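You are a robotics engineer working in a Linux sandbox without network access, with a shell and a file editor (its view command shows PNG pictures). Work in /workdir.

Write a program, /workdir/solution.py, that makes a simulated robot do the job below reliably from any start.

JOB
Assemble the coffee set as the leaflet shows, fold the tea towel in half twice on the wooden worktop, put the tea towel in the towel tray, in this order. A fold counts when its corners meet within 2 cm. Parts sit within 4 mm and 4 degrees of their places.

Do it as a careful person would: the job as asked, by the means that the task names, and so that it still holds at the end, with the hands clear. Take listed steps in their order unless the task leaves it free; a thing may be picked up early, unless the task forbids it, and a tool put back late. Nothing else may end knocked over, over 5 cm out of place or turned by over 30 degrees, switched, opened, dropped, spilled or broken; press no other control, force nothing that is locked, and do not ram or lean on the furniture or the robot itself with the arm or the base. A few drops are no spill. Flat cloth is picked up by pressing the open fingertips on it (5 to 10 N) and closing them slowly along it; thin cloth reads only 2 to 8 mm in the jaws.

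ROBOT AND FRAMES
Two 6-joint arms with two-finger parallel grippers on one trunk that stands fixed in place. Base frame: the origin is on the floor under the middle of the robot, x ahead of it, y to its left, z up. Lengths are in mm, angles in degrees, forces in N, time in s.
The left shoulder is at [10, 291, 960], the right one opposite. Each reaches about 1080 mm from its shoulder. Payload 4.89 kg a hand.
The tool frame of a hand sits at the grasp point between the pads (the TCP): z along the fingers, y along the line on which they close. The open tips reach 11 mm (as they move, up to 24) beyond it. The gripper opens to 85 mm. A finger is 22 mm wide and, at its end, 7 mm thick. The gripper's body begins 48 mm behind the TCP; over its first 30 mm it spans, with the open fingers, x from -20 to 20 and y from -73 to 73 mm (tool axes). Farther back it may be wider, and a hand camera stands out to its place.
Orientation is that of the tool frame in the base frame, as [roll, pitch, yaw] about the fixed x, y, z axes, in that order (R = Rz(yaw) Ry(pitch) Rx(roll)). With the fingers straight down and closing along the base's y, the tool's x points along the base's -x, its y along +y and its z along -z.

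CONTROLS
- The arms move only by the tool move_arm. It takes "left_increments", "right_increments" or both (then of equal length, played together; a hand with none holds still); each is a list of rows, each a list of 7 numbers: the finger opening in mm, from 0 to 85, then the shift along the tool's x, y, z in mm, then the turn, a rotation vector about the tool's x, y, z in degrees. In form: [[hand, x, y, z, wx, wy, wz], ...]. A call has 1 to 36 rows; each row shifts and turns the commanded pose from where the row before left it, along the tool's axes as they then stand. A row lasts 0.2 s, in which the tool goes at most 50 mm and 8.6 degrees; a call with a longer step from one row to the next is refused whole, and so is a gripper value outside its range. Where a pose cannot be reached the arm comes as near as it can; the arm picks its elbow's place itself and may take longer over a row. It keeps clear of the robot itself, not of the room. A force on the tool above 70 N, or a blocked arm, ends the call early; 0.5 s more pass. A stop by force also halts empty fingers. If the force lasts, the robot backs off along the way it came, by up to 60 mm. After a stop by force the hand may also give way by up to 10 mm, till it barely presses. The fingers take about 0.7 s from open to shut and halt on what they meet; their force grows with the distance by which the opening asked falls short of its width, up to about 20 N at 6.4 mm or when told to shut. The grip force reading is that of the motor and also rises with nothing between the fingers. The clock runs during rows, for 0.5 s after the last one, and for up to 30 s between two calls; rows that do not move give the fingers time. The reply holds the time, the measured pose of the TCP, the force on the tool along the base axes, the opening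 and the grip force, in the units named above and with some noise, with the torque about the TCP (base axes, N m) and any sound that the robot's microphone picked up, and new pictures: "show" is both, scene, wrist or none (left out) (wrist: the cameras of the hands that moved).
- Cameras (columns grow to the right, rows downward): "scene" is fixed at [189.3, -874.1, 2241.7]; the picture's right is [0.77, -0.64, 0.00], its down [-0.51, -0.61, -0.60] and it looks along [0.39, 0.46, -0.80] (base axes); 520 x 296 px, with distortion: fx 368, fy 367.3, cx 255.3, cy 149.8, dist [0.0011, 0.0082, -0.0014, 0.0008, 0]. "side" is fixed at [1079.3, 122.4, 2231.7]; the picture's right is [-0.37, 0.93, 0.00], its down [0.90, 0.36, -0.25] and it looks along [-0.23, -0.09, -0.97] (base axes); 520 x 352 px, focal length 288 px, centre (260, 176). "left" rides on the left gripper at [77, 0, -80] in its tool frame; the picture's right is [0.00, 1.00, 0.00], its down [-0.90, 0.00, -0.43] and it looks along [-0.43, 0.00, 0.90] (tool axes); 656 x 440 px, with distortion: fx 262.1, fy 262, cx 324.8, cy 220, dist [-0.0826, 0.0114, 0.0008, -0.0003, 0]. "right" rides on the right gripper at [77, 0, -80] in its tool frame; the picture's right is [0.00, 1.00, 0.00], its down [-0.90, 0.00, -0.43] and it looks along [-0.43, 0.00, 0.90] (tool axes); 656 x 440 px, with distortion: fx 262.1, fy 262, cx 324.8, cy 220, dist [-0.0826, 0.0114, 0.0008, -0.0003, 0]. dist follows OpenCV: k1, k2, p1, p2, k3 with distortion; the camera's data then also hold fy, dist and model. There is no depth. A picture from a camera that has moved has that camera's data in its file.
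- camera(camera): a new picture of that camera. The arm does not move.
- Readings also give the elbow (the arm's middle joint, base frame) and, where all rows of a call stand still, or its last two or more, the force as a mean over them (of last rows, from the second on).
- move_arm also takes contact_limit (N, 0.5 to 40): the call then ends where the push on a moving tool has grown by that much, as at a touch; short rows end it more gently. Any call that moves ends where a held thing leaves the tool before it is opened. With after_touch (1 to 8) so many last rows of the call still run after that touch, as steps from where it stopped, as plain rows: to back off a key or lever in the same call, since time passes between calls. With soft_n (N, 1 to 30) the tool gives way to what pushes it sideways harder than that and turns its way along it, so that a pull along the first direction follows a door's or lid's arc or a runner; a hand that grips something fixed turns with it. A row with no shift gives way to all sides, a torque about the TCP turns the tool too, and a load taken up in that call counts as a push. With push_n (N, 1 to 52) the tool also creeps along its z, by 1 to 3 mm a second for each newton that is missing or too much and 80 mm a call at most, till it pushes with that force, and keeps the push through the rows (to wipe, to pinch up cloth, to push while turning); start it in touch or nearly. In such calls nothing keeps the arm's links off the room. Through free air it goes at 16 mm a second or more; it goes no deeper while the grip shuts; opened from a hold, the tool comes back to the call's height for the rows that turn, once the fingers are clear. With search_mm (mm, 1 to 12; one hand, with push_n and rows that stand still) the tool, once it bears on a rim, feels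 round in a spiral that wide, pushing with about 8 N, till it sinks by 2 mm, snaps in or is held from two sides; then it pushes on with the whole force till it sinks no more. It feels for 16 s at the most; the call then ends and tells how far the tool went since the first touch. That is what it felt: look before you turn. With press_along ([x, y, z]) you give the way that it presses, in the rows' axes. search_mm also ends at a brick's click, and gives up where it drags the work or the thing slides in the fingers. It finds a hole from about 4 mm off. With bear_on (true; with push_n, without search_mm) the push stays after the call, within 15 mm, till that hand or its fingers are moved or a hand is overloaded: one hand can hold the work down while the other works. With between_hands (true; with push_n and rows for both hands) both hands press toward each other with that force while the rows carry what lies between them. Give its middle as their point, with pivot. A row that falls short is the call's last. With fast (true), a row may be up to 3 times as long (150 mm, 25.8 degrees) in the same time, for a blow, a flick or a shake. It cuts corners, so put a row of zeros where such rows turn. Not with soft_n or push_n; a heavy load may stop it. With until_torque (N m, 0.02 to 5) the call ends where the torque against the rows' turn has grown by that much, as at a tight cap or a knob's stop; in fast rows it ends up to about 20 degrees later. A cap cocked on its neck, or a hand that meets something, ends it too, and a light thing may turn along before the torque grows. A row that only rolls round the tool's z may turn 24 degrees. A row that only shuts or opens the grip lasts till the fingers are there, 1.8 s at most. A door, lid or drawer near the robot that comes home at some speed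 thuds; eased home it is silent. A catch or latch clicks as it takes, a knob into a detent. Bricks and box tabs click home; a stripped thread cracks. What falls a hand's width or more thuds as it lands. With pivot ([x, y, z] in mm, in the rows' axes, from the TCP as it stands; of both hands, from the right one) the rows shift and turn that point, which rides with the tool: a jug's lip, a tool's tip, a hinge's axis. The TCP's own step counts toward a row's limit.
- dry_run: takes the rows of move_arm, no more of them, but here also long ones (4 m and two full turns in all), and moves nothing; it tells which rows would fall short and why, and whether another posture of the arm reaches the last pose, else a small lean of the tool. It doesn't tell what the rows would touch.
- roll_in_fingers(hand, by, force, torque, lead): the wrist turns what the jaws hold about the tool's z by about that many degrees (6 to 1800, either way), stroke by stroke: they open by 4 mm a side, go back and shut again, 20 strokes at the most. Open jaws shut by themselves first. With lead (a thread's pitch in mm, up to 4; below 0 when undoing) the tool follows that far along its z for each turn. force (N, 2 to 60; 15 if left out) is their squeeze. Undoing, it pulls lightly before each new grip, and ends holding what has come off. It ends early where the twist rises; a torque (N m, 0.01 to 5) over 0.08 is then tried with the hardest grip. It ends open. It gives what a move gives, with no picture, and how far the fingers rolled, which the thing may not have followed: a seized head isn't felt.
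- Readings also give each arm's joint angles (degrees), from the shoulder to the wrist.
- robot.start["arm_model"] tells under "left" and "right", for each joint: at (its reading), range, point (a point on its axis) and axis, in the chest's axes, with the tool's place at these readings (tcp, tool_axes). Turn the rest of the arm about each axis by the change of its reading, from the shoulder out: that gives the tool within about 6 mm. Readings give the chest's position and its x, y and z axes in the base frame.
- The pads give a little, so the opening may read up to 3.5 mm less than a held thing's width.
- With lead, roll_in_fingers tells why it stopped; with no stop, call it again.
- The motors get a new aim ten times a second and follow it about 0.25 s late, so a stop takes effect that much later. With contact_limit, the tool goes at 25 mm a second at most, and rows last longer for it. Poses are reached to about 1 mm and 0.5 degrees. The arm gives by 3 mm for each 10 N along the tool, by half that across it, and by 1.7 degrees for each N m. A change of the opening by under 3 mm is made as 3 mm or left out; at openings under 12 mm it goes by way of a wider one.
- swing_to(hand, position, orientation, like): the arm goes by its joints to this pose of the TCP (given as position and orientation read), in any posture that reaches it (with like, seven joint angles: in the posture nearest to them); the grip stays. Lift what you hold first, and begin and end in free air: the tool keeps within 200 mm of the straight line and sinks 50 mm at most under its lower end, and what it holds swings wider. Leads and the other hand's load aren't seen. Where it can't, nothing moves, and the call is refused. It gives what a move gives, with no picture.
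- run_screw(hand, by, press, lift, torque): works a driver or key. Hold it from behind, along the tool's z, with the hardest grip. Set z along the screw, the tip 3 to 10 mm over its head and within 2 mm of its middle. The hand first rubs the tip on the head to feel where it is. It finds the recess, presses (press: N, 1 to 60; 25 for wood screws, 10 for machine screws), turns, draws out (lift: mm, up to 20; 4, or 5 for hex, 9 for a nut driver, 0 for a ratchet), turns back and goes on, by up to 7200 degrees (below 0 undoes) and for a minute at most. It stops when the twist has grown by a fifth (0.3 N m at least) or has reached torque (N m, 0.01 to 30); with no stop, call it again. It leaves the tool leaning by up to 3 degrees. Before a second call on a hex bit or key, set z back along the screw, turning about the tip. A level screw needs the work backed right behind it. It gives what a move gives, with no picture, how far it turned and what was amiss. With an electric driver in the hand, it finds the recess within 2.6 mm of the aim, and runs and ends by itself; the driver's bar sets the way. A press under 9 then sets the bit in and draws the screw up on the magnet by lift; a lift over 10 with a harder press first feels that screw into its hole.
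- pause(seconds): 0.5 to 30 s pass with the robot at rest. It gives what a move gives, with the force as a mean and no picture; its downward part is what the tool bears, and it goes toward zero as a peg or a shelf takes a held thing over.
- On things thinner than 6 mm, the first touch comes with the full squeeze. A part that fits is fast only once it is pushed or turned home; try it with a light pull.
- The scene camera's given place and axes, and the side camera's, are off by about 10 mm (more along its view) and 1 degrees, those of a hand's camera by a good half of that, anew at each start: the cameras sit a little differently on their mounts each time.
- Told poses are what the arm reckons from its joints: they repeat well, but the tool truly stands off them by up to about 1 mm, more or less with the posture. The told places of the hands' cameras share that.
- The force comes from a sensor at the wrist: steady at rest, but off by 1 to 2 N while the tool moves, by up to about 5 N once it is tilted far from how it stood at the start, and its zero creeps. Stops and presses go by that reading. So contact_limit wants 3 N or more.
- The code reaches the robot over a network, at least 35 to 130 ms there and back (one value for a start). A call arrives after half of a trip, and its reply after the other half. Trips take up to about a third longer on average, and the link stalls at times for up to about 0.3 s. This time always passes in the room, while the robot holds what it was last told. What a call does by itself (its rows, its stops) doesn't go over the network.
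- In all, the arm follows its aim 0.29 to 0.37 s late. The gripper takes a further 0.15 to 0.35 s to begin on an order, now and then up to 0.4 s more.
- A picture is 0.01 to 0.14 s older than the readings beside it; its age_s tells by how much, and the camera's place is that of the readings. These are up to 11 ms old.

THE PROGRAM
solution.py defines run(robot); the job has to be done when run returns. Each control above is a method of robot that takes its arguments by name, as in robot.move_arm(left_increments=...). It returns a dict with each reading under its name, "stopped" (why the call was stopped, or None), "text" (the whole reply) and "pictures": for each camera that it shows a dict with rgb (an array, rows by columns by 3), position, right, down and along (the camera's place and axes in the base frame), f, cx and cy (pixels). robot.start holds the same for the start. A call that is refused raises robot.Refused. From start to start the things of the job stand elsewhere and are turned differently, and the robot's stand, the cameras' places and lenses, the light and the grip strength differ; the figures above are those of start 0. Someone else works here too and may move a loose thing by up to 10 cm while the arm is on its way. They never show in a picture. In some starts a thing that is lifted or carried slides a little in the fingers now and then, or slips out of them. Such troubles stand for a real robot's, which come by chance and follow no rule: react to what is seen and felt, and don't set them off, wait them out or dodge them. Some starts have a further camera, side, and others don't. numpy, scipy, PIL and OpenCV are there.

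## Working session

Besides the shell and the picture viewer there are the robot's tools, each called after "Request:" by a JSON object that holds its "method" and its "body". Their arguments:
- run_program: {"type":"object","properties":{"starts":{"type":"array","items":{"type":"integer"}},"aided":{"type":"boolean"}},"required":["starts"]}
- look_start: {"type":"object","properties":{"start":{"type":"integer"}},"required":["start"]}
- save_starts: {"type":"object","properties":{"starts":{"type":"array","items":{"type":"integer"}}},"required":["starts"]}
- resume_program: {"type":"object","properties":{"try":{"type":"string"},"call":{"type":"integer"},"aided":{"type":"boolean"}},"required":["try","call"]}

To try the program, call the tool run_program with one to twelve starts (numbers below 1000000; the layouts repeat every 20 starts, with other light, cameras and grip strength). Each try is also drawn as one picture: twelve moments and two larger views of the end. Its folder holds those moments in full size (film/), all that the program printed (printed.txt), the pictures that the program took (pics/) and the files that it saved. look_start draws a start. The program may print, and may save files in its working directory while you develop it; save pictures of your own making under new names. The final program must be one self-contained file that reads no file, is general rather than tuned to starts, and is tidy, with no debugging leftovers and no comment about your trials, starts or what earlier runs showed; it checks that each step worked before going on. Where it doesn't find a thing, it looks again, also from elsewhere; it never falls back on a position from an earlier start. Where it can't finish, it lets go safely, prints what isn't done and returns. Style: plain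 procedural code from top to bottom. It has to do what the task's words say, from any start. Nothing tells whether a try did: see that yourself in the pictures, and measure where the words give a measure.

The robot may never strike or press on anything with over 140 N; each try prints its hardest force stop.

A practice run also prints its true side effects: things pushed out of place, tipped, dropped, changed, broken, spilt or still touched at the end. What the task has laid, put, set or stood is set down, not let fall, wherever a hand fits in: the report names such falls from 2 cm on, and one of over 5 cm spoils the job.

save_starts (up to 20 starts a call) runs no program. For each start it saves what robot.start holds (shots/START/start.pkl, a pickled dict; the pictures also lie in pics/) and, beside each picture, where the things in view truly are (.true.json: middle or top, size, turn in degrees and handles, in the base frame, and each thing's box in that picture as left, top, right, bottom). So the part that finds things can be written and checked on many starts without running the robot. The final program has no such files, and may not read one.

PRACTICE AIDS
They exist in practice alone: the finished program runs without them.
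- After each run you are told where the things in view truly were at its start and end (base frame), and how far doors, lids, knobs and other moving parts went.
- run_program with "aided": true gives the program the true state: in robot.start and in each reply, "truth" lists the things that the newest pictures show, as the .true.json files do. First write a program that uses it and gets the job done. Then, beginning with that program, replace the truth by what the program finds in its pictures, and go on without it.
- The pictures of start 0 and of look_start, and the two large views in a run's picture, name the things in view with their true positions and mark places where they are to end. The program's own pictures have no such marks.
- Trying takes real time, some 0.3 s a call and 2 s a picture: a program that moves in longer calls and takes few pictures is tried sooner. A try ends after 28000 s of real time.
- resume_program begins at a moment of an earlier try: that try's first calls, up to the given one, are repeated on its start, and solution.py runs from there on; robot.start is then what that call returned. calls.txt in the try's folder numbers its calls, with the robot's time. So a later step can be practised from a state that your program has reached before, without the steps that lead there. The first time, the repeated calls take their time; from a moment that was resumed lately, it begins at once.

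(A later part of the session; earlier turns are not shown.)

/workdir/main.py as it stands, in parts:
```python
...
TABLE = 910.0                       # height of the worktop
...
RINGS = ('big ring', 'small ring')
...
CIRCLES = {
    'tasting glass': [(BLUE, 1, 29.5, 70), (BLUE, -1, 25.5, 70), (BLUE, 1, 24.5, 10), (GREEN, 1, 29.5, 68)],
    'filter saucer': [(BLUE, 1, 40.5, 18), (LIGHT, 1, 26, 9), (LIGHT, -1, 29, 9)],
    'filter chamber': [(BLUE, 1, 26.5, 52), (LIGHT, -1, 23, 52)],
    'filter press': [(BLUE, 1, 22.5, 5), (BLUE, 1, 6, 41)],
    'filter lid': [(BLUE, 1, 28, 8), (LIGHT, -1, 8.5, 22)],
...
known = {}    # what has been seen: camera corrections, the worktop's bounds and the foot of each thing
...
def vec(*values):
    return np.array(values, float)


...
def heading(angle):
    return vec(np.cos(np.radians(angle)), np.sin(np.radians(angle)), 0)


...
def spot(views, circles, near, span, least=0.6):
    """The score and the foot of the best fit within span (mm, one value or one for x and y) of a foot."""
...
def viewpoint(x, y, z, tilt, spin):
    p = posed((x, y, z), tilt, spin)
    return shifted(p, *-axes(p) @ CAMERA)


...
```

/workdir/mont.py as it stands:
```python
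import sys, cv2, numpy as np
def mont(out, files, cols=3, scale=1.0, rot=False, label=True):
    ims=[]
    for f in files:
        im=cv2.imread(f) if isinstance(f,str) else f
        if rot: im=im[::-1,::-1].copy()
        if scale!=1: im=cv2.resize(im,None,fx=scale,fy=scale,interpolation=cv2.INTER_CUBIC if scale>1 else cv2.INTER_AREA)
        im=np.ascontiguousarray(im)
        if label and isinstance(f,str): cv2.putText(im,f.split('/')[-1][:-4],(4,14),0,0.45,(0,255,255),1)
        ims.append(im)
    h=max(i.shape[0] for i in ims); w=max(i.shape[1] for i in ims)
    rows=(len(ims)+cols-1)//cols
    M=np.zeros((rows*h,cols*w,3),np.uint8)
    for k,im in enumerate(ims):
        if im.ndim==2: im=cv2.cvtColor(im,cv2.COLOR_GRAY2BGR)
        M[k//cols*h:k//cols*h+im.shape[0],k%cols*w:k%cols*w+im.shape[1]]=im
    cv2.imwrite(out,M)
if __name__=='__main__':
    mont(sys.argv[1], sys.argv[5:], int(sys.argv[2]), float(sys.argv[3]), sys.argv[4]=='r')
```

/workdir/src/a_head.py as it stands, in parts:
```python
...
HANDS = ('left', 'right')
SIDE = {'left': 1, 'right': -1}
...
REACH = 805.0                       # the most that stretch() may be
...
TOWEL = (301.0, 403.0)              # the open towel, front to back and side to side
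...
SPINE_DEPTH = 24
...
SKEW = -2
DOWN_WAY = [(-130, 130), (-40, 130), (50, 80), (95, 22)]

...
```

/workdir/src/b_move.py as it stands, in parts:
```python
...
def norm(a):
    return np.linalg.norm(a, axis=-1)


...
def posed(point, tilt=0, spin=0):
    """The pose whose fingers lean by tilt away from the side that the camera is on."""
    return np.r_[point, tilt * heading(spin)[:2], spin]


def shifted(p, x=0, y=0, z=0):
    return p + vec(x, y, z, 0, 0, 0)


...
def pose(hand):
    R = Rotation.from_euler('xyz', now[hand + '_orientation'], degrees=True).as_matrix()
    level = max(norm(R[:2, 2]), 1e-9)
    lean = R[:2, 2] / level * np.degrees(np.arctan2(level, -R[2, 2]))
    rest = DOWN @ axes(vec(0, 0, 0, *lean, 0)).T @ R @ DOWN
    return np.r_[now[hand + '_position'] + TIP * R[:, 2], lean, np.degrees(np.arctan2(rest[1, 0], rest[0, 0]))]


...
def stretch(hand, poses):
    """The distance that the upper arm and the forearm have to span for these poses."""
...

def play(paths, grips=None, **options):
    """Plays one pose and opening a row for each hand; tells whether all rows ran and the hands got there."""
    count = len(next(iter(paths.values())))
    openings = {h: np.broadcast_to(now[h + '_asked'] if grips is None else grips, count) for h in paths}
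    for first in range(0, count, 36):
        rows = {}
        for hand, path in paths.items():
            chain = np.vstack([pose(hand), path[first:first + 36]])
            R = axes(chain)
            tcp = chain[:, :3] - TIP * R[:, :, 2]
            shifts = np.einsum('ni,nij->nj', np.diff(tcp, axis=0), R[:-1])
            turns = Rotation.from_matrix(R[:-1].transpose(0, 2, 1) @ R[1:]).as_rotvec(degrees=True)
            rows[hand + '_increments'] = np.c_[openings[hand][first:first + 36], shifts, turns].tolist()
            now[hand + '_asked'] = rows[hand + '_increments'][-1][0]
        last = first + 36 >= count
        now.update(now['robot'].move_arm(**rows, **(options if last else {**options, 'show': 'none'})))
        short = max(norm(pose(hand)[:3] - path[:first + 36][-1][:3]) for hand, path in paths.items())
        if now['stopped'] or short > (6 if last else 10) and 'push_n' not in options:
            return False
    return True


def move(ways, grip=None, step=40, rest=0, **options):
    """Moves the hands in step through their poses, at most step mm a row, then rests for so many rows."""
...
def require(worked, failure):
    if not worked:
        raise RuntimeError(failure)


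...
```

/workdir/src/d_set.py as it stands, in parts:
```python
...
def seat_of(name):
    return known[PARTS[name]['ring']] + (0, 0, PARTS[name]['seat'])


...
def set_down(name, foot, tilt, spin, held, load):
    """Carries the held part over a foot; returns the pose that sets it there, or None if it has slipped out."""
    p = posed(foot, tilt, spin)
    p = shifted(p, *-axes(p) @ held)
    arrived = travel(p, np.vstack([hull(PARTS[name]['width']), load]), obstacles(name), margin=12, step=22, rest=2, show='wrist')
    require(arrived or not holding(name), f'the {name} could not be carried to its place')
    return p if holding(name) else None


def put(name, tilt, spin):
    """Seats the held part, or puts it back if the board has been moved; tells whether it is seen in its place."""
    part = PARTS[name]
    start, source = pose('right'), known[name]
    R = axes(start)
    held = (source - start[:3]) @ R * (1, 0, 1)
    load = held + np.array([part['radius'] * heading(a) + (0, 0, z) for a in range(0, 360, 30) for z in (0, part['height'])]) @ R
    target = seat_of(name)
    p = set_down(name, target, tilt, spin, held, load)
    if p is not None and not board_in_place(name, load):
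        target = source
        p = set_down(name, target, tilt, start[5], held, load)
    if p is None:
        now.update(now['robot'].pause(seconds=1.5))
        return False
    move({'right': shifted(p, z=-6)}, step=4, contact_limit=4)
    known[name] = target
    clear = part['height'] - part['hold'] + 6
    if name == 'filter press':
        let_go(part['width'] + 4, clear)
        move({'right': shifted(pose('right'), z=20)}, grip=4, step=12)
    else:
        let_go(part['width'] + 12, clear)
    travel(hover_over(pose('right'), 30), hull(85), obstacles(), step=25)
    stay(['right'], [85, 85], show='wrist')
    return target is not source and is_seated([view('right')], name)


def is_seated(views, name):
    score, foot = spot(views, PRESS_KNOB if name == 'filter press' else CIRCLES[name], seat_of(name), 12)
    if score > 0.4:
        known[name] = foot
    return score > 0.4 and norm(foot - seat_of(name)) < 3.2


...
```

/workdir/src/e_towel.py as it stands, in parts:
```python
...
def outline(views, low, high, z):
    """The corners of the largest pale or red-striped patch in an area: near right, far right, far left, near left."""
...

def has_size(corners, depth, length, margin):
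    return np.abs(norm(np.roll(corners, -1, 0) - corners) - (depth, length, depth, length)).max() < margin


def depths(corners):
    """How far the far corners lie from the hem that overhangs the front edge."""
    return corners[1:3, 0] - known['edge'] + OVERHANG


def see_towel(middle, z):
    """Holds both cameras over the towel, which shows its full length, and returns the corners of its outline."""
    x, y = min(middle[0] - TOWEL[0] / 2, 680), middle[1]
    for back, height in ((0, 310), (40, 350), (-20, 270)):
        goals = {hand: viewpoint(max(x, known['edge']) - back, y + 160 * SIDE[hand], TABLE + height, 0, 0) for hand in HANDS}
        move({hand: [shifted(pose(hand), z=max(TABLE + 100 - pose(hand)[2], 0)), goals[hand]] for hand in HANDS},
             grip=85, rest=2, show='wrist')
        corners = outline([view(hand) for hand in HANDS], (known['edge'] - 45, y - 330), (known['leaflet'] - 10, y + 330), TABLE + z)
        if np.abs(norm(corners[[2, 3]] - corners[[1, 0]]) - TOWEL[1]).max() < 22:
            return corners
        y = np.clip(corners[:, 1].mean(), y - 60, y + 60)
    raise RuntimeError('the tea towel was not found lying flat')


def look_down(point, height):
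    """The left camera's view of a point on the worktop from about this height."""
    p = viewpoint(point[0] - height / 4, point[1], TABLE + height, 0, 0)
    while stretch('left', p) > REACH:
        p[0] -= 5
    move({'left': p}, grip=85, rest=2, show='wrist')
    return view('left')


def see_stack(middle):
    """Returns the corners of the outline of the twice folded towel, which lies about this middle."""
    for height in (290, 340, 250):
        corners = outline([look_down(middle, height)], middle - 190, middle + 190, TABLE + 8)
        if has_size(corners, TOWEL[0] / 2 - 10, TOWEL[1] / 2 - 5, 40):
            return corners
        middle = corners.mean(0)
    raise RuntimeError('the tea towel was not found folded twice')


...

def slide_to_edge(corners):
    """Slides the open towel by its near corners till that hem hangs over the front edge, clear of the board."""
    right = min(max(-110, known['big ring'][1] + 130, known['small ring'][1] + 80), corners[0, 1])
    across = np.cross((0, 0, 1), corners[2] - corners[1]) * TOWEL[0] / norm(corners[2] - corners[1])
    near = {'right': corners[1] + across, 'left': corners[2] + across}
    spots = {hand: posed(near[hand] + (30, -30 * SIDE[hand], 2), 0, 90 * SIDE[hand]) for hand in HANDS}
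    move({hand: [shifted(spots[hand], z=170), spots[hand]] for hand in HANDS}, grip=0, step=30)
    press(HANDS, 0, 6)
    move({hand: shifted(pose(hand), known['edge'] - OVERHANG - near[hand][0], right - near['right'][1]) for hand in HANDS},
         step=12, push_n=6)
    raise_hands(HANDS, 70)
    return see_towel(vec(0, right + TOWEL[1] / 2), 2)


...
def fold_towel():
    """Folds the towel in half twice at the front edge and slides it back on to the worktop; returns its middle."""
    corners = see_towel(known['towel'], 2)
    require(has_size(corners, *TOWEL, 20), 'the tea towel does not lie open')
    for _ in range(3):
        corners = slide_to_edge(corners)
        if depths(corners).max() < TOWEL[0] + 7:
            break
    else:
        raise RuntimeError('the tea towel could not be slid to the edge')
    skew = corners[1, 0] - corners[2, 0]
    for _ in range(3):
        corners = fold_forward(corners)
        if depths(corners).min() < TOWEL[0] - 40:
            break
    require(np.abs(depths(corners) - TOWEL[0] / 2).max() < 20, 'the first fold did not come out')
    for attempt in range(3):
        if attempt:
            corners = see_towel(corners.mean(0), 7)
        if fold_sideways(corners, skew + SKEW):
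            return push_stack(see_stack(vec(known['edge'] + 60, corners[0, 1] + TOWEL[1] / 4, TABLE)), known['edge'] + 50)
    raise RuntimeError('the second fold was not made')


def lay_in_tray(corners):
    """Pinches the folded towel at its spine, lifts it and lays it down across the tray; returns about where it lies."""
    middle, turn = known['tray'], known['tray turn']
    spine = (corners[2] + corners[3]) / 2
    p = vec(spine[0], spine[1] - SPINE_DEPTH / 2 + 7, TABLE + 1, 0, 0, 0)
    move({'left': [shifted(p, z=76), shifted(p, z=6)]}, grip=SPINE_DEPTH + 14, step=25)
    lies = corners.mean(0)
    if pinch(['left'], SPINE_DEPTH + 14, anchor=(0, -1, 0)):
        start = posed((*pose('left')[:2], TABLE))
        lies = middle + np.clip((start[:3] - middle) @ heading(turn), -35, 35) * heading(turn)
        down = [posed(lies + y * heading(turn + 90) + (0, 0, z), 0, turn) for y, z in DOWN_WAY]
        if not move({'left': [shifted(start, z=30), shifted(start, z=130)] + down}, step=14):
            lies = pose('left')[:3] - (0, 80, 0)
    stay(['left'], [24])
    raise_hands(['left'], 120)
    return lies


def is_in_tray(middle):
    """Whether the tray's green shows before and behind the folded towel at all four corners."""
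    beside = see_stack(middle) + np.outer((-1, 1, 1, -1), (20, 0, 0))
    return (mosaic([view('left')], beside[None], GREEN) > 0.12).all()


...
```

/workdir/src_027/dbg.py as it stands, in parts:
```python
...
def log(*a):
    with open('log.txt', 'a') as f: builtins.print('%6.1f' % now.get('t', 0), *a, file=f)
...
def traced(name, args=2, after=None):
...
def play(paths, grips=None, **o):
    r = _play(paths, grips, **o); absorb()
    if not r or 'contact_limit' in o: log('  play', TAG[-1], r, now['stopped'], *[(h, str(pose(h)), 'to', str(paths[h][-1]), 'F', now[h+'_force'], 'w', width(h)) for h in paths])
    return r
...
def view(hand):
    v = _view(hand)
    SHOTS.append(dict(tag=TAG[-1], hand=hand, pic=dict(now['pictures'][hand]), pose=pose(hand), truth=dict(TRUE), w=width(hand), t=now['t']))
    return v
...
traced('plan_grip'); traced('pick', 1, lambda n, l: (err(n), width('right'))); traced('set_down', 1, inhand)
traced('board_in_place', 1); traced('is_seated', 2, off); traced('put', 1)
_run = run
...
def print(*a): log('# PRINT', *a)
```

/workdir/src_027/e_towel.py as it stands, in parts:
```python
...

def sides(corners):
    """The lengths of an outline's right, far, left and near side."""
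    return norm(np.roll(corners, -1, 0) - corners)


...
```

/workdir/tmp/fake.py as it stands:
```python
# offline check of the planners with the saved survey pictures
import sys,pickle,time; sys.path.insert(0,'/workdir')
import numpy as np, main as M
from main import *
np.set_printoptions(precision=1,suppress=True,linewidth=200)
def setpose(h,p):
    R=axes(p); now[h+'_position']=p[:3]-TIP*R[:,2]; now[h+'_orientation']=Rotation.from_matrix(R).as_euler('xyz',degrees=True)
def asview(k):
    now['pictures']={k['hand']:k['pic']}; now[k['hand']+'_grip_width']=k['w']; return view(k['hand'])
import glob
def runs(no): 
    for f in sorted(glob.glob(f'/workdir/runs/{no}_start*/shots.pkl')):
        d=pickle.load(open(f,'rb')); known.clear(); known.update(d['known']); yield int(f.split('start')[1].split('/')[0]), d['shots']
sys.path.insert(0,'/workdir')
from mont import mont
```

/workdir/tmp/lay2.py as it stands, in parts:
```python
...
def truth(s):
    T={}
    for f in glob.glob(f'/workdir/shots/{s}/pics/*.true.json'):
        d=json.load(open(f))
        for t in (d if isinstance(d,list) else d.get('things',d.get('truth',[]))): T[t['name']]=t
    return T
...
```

View /workdir/tmp/m.png

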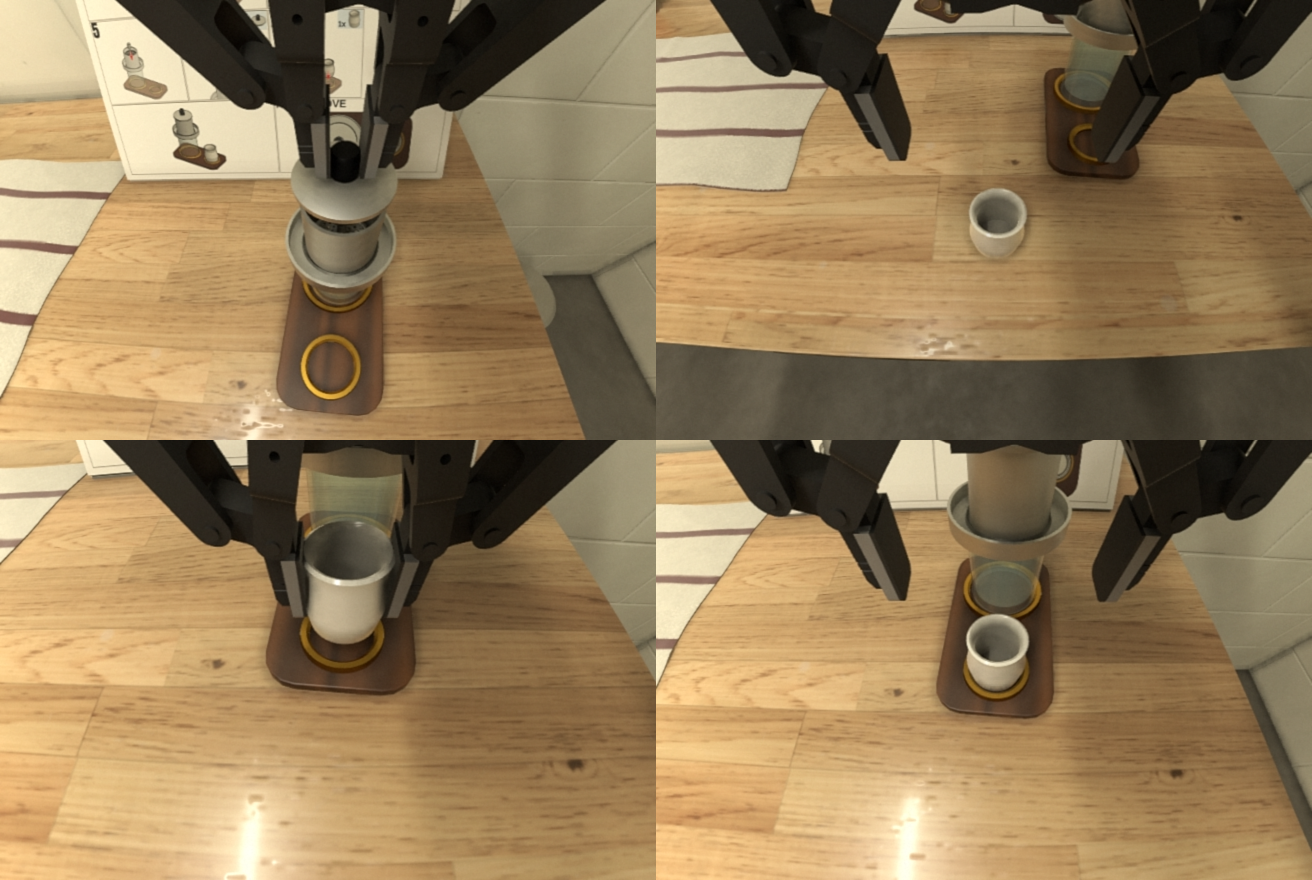

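```bash
cd /workdir/tmp; cat > t20.py <<'E'
from fake import *
import collections
R=collections.defaultdict(list)
for r in ('021','028'):
  for no,shots in runs(r):
    T=shots[9]['truth']; b=T['serving board']; c={'big ring':vec(*b['centre'][:2],TABLE)-33.5*heading(b['yaw']),'small ring':vec(*b['centre'][:2],TABLE)+45.5*heading(b['yaw'])}
    sv=[asview(k) for k in shots[:10]]
    line=f'{no:4d} '
    for ring in RINGS:
        e=(spot(sv,CIRCLES[ring],c[ring],8)[1]-c[ring])[:2]; R['survey '+ring].append(e); line+=f'{e} '
    for k in shots:
        b=k['truth']['serving board']; c={'big ring':vec(*b['centre'][:2],TABLE)-33.5*heading(b['yaw']),'small ring':vec(*b['centre'][:2],TABLE)+45.5*heading(b['yaw'])}
        for tag,ring,cs in (('pick tasting glass','big ring',2),('board_in_place tasting glass','big ring',1),('put tasting glass','big ring',1),('put tasting glass','small ring',2),('board_in_place milk pot','small ring',1)):
            if k['tag']==tag:
                s,f=spot([asview(k)],CIRCLES[ring][:cs],c[ring],8,0.2); e=(f-c[ring])[:2]
                if s>0.45: R[tag+' '+ring].append(e)
                line+=f'| {s:.2f} {e}'
    print(line)
for k,a in R.items(): a=np.array(a); print(k,len(a),np.round(a.mean(0),2),np.round(a.std(0),2).tolist())
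E
python3 t20.py
```

```text
  40 [ 0.5 -2. ] [ 0.5 -2.5] | 0.71 [ 0.5 -2.5]| 0.72 [ 1.  -2.5]| 0.79 [ 1.  -2.5]| 0.81 [ 0.5 -2.5]| 0.50 [ 0.5 -1. ]
  41 [ 1.  -0.5] [0.5 0. ] | 0.71 [2. 0.]| 0.62 [2.5 0. ]| 0.75 [2. 0.]| 0.74 [1.5 0. ]| 0.49 [1. 1.]
  42 [0.  0.5] [-0.5  0.5] | 0.50 [-0.5  0. ]| 0.70 [1.  0.5]| 0.84 [1.  0.5]| 0.92 [0.  0.5]| 0.64 [0. 1.]
  43 [1.5 1. ] [2. 1.] | 0.00 [-8. -8.]| 0.59 [2. 2.]| 0.68 [2.  1.5]| 0.53 [2. 2.]| 0.43 [0. 1.]
  44 [0. 0.] [0.  0.5] | 0.63 [-0.5  0.5]| 0.64 [0.  0.5]| 0.78 [0.  0.5]| 0.64 [1. 1.]| 0.48 [-1.5  0. ]
  45 [-0.5  1. ] [0.5 1. ] | 0.57 [-1.   1.5]| 0.67 [0.5 1. ]| 0.82 [0.5 1. ]| 0.87 [0.5 1.5]| 0.58 [1.5 1. ]
  46 [1. 0.] [0.5 0. ] | 0.57 [ 0.  -0.5]| 0.66 [2. 0.]| 0.77 [1.5 0.5]| 0.76 [1.  0.5]| 0.56 [1. 1.]
  47 [ 1.5 -1. ] [ 1.5 -1. ] | 0.78 [2. 0.]| 0.74 [ 1.5 -0.5]| 0.81 [ 1.5 -0.5]| 0.75 [ 1.  -0.5]| 0.43 [1.5 1.5]
  48 [-1.5 -1.5] [-1.  -1.5] | 0.85 [-1. -1.]| 0.69 [-0.5 -1.5]| 0.80 [-1.  -1.5]| 0.84 [-1.5 -1.5]| 0.58 [-0.5 -0.5]
  49 [ 1.  -0.5] [ 1. -1.] | 0.76 [ 0.5 -0.5]| 0.69 [ 1.5 -0.5]| 0.81 [ 1.  -0.5]| 0.69 [ 1.5 -1.5]| 0.55 [ 1.5 -1. ]
  54 [1.  2.5] [0.5 3. ] | 0.12 [0. 4.]| 0.62 [2. 3.]| 0.71 [1.5 2.5]| 0.58 [1.  4.5]
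  55 [1.  0.5] [1.  0.5] | 0.85 [1.5 1.5]| 0.64 [2. 1.]| 0.75 [2. 1.]| 0.70 [1.5 1.5]| 0.61 [ 2.  -0.5]
 241 [-0.5 -0.5] [-1.  0.] | 0.26 [-8.  2.]| 0.64 [0. 0.]| 0.76 [-0.5  0. ]| 0.71 [-1.  0.]| 0.48 [-1.   0.5]
 245 [-1.5  0. ] [-1.  0.] | 0.60 [-1.   0.5]| 0.67 [-0.5  0. ]| 0.82 [-1.  0.]| 0.82 [-1.   0.5]| 0.55 [-0.5 -1. ]
 248 [ 0.5 -1. ] [ 1. -1.] | 0.82 [ 0.5 -1.5]| 0.75 [ 1.5 -1. ]| 0.84 [ 1. -1.]| 0.80 [ 1. -1.]| 0.55 [ 2.  -0.5]
 249 [-0.5 -1. ] [-0.5 -1. ] | 0.56 [ 1.  -0.5]| 0.71 [ 0.  -0.5]| 0.81 [ 0. -1.]| 0.68 [ 0.  -1.5]| 0.63 [ 0.5 -1.5]
 251 [ 0. -1.] [ 0. -1.] | 0.67 [ 0.5 -1. ]| 0.62 [ 1.5 -1. ]| 0.74 [ 1. -1.]| 0.55 [ 1. -1.]| 0.53 [ 1.5 -1. ]
 252 [-1.   1.5] [-0.5  0.5] | 0.78 [-0.5  0.5]| 0.62 [0. 2.]| 0.74 [-0.5  1.5]| 0.69 [-0.5  1.5]| 0.57 [-1.  0.]
 253 [-1. -1.] [-0.5 -1. ] | 0.68 [-1. -1.]| 0.39 [-1.5 -3. ]| 0.70 [ 0.  -1.5]| 0.82 [ 0.  -1.5]| 0.84 [ 0.  -1.5]| 0.57 [0. 0.]
 255 [0.5 0. ] [0.5 0. ] | 0.84 [2.  0.5]| 0.70 [2.  0.5]| 0.82 [1.5 0.5]| 0.72 [1. 1.]| 0.56 [ 1.5 -1. ]
 257 [1.  2.5] [0.5 2.5] | 0.00 [-8. -8.]| 0.58 [1.  2.5]| 0.72 [1.  2.5]| 0.65 [0.5 2.5]
 259 [ 0. -2.] [ 0. -2.] | 0.82 [ 1. -2.]| 0.58 [ 1. -2.]| 0.63 [ 0.5 -1.5]| 0.66 [ 0.5 -1.5]| 0.39 [0.5 0.5]
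survey big ring 22 [ 0.2 -0.1] [0.9, 1.22]
survey small ring 22 [ 0.2 -0.1] [0.79, 1.29]
pick tasting glass big ring 18 [ 0.3 -0.3] [1.05, 1.06]
board_in_place tasting glass big ring 22 [1.  0.1] [0.9, 1.4]
put tasting glass big ring 22 [0.7 0.1] [0.91, 1.29]
put tasting glass small ring 22 [0.5 0.2] [0.89, 1.64]
board_in_place milk pot small ring 17 [ 0.5 -0.2] [1.08, 0.82]
```

```bash
cd /workdir/tmp; cat > t21.py <<'E'
from fake import *
import collections,re
F=lambda s:np.array(s.replace(',',' ').split(),float)
R=collections.defaultdict(list)
for r in ('021','028'):
  for no,shots in runs(r):
    T=shots[9]['truth']; b=T['serving board']; c={'big ring':vec(*b['centre'][:2],TABLE)-33.5*heading(b['yaw']),'small ring':vec(*b['centre'][:2],TABLE)+45.5*heading(b['yaw'])}
    line=f'{no:4d} '
    for i,k in enumerate(shots[:10]):
        if k['hand']!='right': continue
        v=asview(k); E=[]
        for ring in RINGS:
            s,f=spot([v],CIRCLES[ring],c[ring],6,0.1)
            if s>0.5: E.append((f-c[ring])[:2])
        if E: R[i].append(np.mean(E,0))
        line+='%12s'%(np.mean(E,0) if E else '-')
    t=open(f'/workdir/runs/{r}_start{no}/log.txt').read()
    h=[F(a)-F(b) for n,p,a,b in re.findall(r"set_down (.*?) -> \[(.*?)\].*in hand \[(.*?)\] held \[(.*?)\]",t) if abs(F(p)[5])<15]
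    tr=[F(a) for a in re.findall(r"is_seated.* true \[(.*?)\]",t)]
    print(line,' tool y %.1f'%np.mean(h,0)[1] if h else '', 'true',np.mean(tr,0), known['right'])
for k,a in R.items(): a=np.array(a); print(k,len(a),np.round(a.mean(0),2),np.round(a.std(0),2).tolist())
E
python3 t21.py
```

```text
  40  [ 0.5 -2. ] [ 0.5 -2.2] [ 0.8 -2.5] [ 0.5 -2.2] [ 0.5 -2.5]  tool y 0.3 true [ 0.6 -1.7] [-5.6  1.6 -7.8 -0.3 -0.2  0.9]
  41  [ 1.2 -0.5] [ 0.8 -0.2]     [1. 0.] [ 1.  -0.2] [ 1.2 -0.5]  tool y -0.2 true [ 0.8 -0.7] [ 2.6  2.2 -5.2 -0.  -0.4  0.3]
  42  [-0.2  0.5] [-0.2  0.5]   [0.2 0.5]   [0.  0.8] [-0.2  0.8]  tool y 0.2 true [0.6 0.7] [ 8.3 -0.6 -2.6 -0.2  0.  -0. ]
  43    [1.8 1.5]   [1.5 1.5]   [2.2 1. ]   [1.8 0.5] [ 2.  -0.5]  tool y -0.6 true [1.  0.6] [ 0.  -4.3  7.3 -0.4  0.   0.8]
  44  [-0.2  0.5]   [0.  0.2]   [0.  0.2] [-0.2  0.5]   [0.2 0. ]  tool y -0.1 true [0.8 0.2] [ 4.  -1.2 -7.6 -0.3 -0.6  0.3]
  45  [-0.2  0.5]     [0. 0.] [-0.2  1. ]   [0.  1.5] [-0.2  1. ]  tool y 0.4 true [-0.7  0.8] [-2.5  2.   9.   0.4 -0.8  0.4]
  46    [0.5 0. ] [ 0.8 -0.5]   [0.8 0. ]   [0.8 0. ] [ 0.5 -0.2]  tool y -0.1 true [ 0.7 -0.3] [ 2.3  3.7  9.5 -0.1 -0.  -0.2]
  47  [ 1.5 -1. ] [ 1.5 -1. ] [ 2.  -0.8] [ 1.8 -0.8] [ 1.8 -1.2]  tool y -0.3 true [ 1.2 -1.4] [  2.7 -10.8 -14.6   0.1  -0.2  -0. ]
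  48  [-1.  -1.8] [-1.2 -1. ] [-1.2 -1.5] [-1.2 -1.5] [-1.5 -1.5]  tool y 0.2 true [ 0.4 -1.4] [ 3.3  3.9  7.1 -0.   0.2 -0.1]
  49  [ 0.8 -0.8]   [ 1. -1.] [ 1.  -0.8] [ 1.  -0.2]   [ 1. -1.]  tool y 0.1 true [-0.1 -0.4] [ 1.6 -5.5 -6.7 -0.7  0.3  0.2]
  54    [0.8 2.8]   [0.8 3. ]   [1.  2.8]   [0.5 3. ]   [1.  2.5]  tool y -1.3 true [0.9 1.4] [ 3.   0.7  9.4  0.5 -0.1  0.1]
  55    [0.8 0.8]   [1.2 0.8]   [1.  0.5]   [1.2 0.5]   [1.  0.5]  tool y -0.4 true [-0.3  0. ] [ 3.9  0.9 11.8  0.5 -0.6  1.1]
 241  [-0.5 -0.5] [-0.8 -0.2] [-0.8 -0.2] [-0.8 -0.8] [-0.8 -0.5]  tool y 0.3 true [0.2 0.2] [ -0.4  -1.4 -13.2  -0.7  -0.5   0.9]
 245  [-1.2  0.2] [-1.2  0. ] [-1.2  0. ] [-1.2  0. ] [-1.2  0. ]  tool y -0.1 true [-0.5  0.2] [ 5.6  3.2 -9.7  0.9 -0.4  0.1]
 248  [ 0.8 -0.8] [ 0.5 -1.5] [ 1.2 -1. ] [ 0.8 -0.8] [ 0.8 -1.2]  tool y -0.5 true [-0.1 -1.2] [ 2.3 -0.3 -7.  -0.1 -0.5 -0. ]
 249  [-0.5 -1. ] [-0.5 -0.8]   [ 0. -1.] [-0.5 -1. ] [-0.8 -1. ]  tool y -0.3 true [ 0.  -0.6] [ 6.1 -3.6 -2.9  0.2 -0.4  0.3]
 251  [ 0.  -1.2] [ 0.2 -0.8]   [ 0. -1.]   [ 0. -1.]   [ 0. -1.]  tool y 0.2 true [-1.1 -0.8] [ 3.4  3.5 -0.1  0.2 -0.2 -0.8]
 252  [-0.8  1.2] [-0.8  1.8] [-0.5  1. ]   [-1.  1.] [-1.   1.2]  tool y -0.0 true [-0.1  1.1] [-8.9 -3.1  5.1  0.4 -0.3  0.5]
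 253  [-0.8 -1. ] [-0.5 -1. ] [-0.8 -1. ] [-0.8 -1. ] [-0.8 -1. ]  tool y -0.9 true [-0.4 -1.5] [-1.1 -4.8 10.1  0.6  0.3  0. ]
 255    [0.2 0. ]   [0.5 0.5]   [0.2 0. ]   [0.8 0. ]   [0.2 0. ]  tool y -0.2 true [ 0.  -0.1] [ 0.8 -2.9 -6.9 -0.4 -0.5  0.4]
 257    [0.5 2.2]   [0.8 2. ]   [0.8 2.5]   [1.  2.8]   [0.5 2.5]  tool y -0.5 true [0.8 2.6] [-0.2 -1.5 -0.3  0.5  0.  -0.2]
 259  [ 0.  -1.5] [ 0.2 -1.5] [ 0.  -1.5] [ 0.  -2.2]   [ 0. -2.]  tool y -0.2 true [-0.2 -1.8] [ 0.1  4.  -0.3  0.1 -0.2  0. ]
1 22 [ 0.2 -0.1] [0.79, 1.23]
3 22 [ 0.2 -0.1] [0.79, 1.25]
5 22 [ 0.3 -0.1] [0.92, 1.23]
7 22 [ 0.2 -0.1] [0.88, 1.32]
9 22 [ 0.2 -0.3] [0.93, 1.26]
```

```bash
cd /workdir; python3 - <<'E'
def sub(f,a,b,n=1):
    s=open('/workdir/src/'+f).read(); assert s.count(a)>=1,(f,a); open('/workdir/src/'+f,'w').write(s.replace(a,b))
sub('b_move.py','''def play(paths''','''def reachable(hand, p):
    """The pose p, drawn back toward the robot as far as the hand's reach needs."""
    while stretch(hand, p) > REACH and p[0] > 400:
        p = shifted(p, -5)
    return p


def play(paths''')
sub('e_towel.py','''        goals = {hand: viewpoint(max(x, known['edge']) - back, y + 160 * SIDE[hand], TABLE + height, 0, 0) for hand in HANDS}
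        move({hand: [shifted(pose(hand), z=max(TABLE + 100 - pose(hand)[2], 0)), goals[hand]] for hand in HANDS},
             grip=85, rest=2, show='wrist')
        corners = outline([view(hand) for hand in HANDS], (known['edge'] - 45, y - 330), (known['leaflet'] - 10, y + 330), TABLE + z)
''','''        goals = {hand: reachable(hand, viewpoint(x - back, y + 160 * SIDE[hand], TABLE + height, 0, 0)) for hand in HANDS}
        move({hand: [shifted(pose(hand), z=max(TABLE + 100 - pose(hand)[2], 0)), goals[hand]] for hand in HANDS},
             grip=85, rest=2, show='wrist')
        corners = outline([view(hand) for hand in HANDS], (known['edge'] - 45, y - 330), (known['leaflet'] - 10, y + 330), TABLE + z)
''')
sub('e_towel.py',"    x, y = min(middle[0] - TOWEL[0] / 2, 680), middle[1]\n","    x, y = np.clip(middle[0] - TOWEL[0] / 2, known['edge'], 680), middle[1]\n")
sub('e_towel.py','''    p = viewpoint(point[0] - height / 4, point[1], TABLE + height, 0, 0)
    while stretch('left', p) > REACH:
        p[0] -= 5
    move({'left': p}, grip=85, rest=2, show='wrist')
''','''    move({'left': reachable('left', viewpoint(point[0] - height / 4, point[1], TABLE + height, 0, 0))}, grip=85, rest=2, show='wrist')
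''')
sub('e_towel.py','''def slide_to_edge(corners):''','''def slide_to_edge(near):''')
sub('e_towel.py','''known['small ring'][1] + 80), corners[0, 1])
    across = np.cross((0, 0, 1), corners[2] - corners[1]) * TOWEL[0] / norm(corners[2] - corners[1])
    near = {'right': corners[1] + across, 'left': corners[2] + across}
''','''known['small ring'][1] + 80), near[0, 1])
    near = {'right': near[0], 'left': near[1]}
''')
sub('e_towel.py',"[shifted(spots[hand], z=170), spots[hand]]","[reachable(hand, shifted(spots[hand], z=170)), spots[hand]]")
sub('e_towel.py','''    corners = see_towel(known['towel'], 2)
    require(has_size(corners, *TOWEL, 20), 'the tea towel does not lie open')
    for _ in range(3):
        corners = slide_to_edge(corners)
        if depths(corners).max() < TOWEL[0] + 7:
            break
''','''    near = see_towel(known['towel'], 2)[[0, 3]]
    for _ in range(3):
        corners = slide_to_edge(near)
        if depths(corners).max() < TOWEL[0] + 7:
            break
        near = corners[1:3] - (TOWEL[0], 0, 0)
''')
sub('e_towel.py','''def has_size(corners, depth, length, margin):
    return np.abs(norm(np.roll(corners, -1, 0) - corners) - (depth, length, depth, length)).max() < margin
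''','''def sides(corners):
    """The lengths of an outline's right, far, left and near side."""
    return norm(np.roll(corners, -1, 0) - corners)
''')
sub('e_towel.py',"np.abs(norm(corners[[2, 3]] - corners[[1, 0]]) - TOWEL[1]).max() < 22","np.abs(sides(corners)[1::2] - TOWEL[1]).max() < 22")
sub('e_towel.py',"has_size(corners, TOWEL[0] / 2 - 10, TOWEL[1] / 2 - 5, 40)","np.abs(sides(corners) - np.tile(TOWEL, 2) / 2 + 5).max() < 35")
sub('e_towel.py','''    move({'left': [shifted(p, z=76), shifted(p, z=6)]}, grip=SPINE_DEPTH + 14, step=25)
''','''    move({'left': shifted(p, z=60)}, grip=SPINE_DEPTH + 14, step=25)
    move({'left': shifted(p, z=6)}, step=6, contact_limit=6)
''')
sub('e_towel.py',"np.outer((-1, 1, 1, -1), (20, 0, 0))","vec((-1, 1, 0), (1, 1, 0), (1, -1, 0), (-1, -1, 0)) * 18")
sub('a_head.py',"[(-130, 130), (-40, 130), (50, 80), (95, 22)]","[(-140, 130), (-55, 130), (35, 80), (78, 22)]")
sub('d_set.py','''def put(name, tilt, spin):''','''def touch_down(p, lift):
    """Raises the held part by lift and lowers it over p till it touches; returns how far above p it does."""
    if lift:
        raised = shifted(pose('right'), z=lift)
        move({'right': [raised, np.r_[p[:2], raised[2], p[3:]]]}, step=7)
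    move({'right': shifted(p, z=-6)}, step=4, contact_limit=4)
    return pose('right')[2] - p[2]


def lower(p, rim):
    """Lowers the held part on to its seat; where it bears as high as a rim, taps round for the lowest place."""
    places, heights = [p], [touch_down(p, 0)]
    for angle in (0, 180, 60, 240, 120, 300):
        if heights[-1] < rim or np.ptp(heights) > 3:
            break
        places.append(shifted(p, *1.8 * heading(p[5] + angle)))
        heights.append(touch_down(places[-1], 7))
    for _ in range(3):
        if pose('right')[2] - p[2] > min(heights) + 1.5:
            touch_down(places[np.argmin(heights)], 7)


def put(name, tilt, spin):''')
sub('d_set.py',"    move({'right': shifted(p, z=-6)}, step=4, contact_limit=4)\n    known[name] = target","    lower(p, 30 if name == 'filter press' else 2.3)\n    known[name] = target")
sub('d_set.py',"margin=12, step=22","margin=19, step=22")
sub('d_set.py',"seat_of(name)) < 3.2","seat_of(name)) < 4.5")
sub('dbg.py',"traced('board_in_place', 1);","traced('touch_down', 0); traced('board_in_place', 1);")
sub('dbg.py',"if not r or 'contact_limit' in o: log(","if (not r or 'contact_limit' in o) and not TAG[-1].startswith('touch'): log(")
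E
./mk.sh src/dbg.py src/dbg2.py; cd tmp; cat > t22.py <<'E'
from fake import *
from lay2 import truth
for s in range(20):
    T=truth(s); c=np.array(T['tea towel']['own_corners'],float); E=T['wooden worktop']['top'][0]-315; b=T['serving board']
    big=vec(*b['centre'])-33*heading(b['yaw']); small=vec(*b['centre'])+46*heading(b['yaw'])
    right=min(max(-110,big[1]+130,small[1]+80),c[0,1])
    sp=[stretch(h,posed(c[k]+(30,-30*SIDE[h],2),0,90*SIDE[h])) for h,k in (('right',0),('left',3))]
    t=T['towel tray']; tc=t.get('centre',t.get('top'))
    print(s,E,c[0,:2],c[3,:2],'right',round(right),'tower',big[:2],'pot',small[:2],'spots',np.round(sp),'tray',tc[:2],t['yaw'], 'gap',round(tc[1]-125-c[3,1]))
E
python3 t22.py
```

```text
978 main.py
0 575.0 [ 720. -110.] [738. 292.] right -110 tower [ 786.6 -339.2] pot [ 794.8 -417.7] spots [693. 651.] tray [823.0, 460.0] -91.0 gap 43
1 575.0 [650. -93.] [654. 310.] right -110 tower [ 823. -303.] pot [ 823. -382.] spots [641. 569.] tray [769.0, 494.0] -91.0 gap 59
2 575.0 [ 659. -161.] [667. 241.] right -161 tower [ 734.1 -362.1] pot [ 741.  -440.8] spots [619. 598.] tray [803.0, 401.0] -89.0 gap 35
3 575.0 [712. -54.] [721. 348.] right -110 tower [ 802.  -464.2] pot [ 881.  -461.4] spots [712. 625.] tray [860.0, 504.0] -86.0 gap 31
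4 575.0 [ 712. -104.] [721. 298.] right -110 tower [ 829.  -352.6] pot [ 908.  -351.2] spots [689. 634.] tray [819.0, 444.0] -91.0 gap 21
5 575.0 [712. -54.] [721. 348.] right -54 tower [ 729.6 -201. ] pot [ 728.2 -122. ] spots [712. 625.] tray [758.0, 507.0] -96.0 gap 34
6 575.0 [ 712. -104.] [721. 298.] right -110 tower [ 800.2 -331.4] pot [ 787.8 -409.4] spots [689. 634.] tray [762.0, 459.0] -91.0 gap 36
7 575.0 [712. -54.] [721. 348.] right -110 tower [ 764.7 -332.1] pot [ 770.2 -410.9] spots [712. 625.] tray [760.0, 500.0] -89.0 gap 27
8 575.0 [708. -71.] [716. 332.] right -110 tower [ 728. -304.] pot [ 708.9 -380.6] spots [700. 623.] tray [751.0, 505.0] -90.0 gap 48
9 625.0 [ 762. -104.] [771. 298.] right -110 tower [ 887.9 -400.9] pot [ 809.2 -394. ] spots [732. 681.] tray [811.0, 447.0] -91.0 gap 24
10 575.0 [712. -54.] [721. 348.] right -110 tower [ 726.2 -302.3] pot [ 651.5 -328. ] spots [712. 625.] tray [801.0, 493.0] -91.0 gap 20
11 625.0 [ 762. -104.] [771. 298.] right -110 tower [ 806.4 -345.3] pot [ 728.8 -330.2] spots [732. 681.] tray [885.0, 462.0] -90.0 gap 39
12 575.0 [712.  -4.] [721. 398.] right -110 tower [ 781.4 -292.4] pot [ 854.7 -262.8] spots [737. 620.] tray [817.0, 559.0] -90.0 gap 36
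13 575.0 [712. -54.] [721. 348.] right -88 tower [ 797.3 -218. ] pot [ 801.4 -296.9] spots [712. 625.] tray [814.0, 500.0] -87.0 gap 27
14 575.0 [708. -58.] [728. 344.] right -110 tower [ 837.6 -332.2] pot [ 912.7 -307.8] spots [706. 632.] tray [766.0, 503.0] -95.0 gap 34
15 575.0 [ 712. -104.] [721. 298.] right -110 tower [ 892.5 -271.9] pot [ 872.1 -195.6] spots [689. 634.] tray [777.0, 450.0] -93.0 gap 27
16 575.0 [712. -54.] [721. 348.] right -110 tower [ 785. -292.] pot [ 785. -371.] spots [712. 625.] tray [792.0, 507.0] -94.0 gap 34
17 575.0 [723. -19.] [717. 384.] right -102 tower [ 725.4 -255.6] pot [ 695.8 -182.3] spots [738. 617.] tray [765.0, 560.0] -92.0 gap 51
18 575.0 [712. -54.] [721. 348.] right -110 tower [ 810.8 -330. ] pot [ 732.3 -320.4] spots [712. 625.] tray [782.0, 502.0] -89.0 gap 29
19 575.0 [749.  34.] [763. 437.] right -62 tower [ 785. -192.] pot [ 785. -271.] spots [787. 658.] tray [797.0, 598.0] -93.0 gap 36
```

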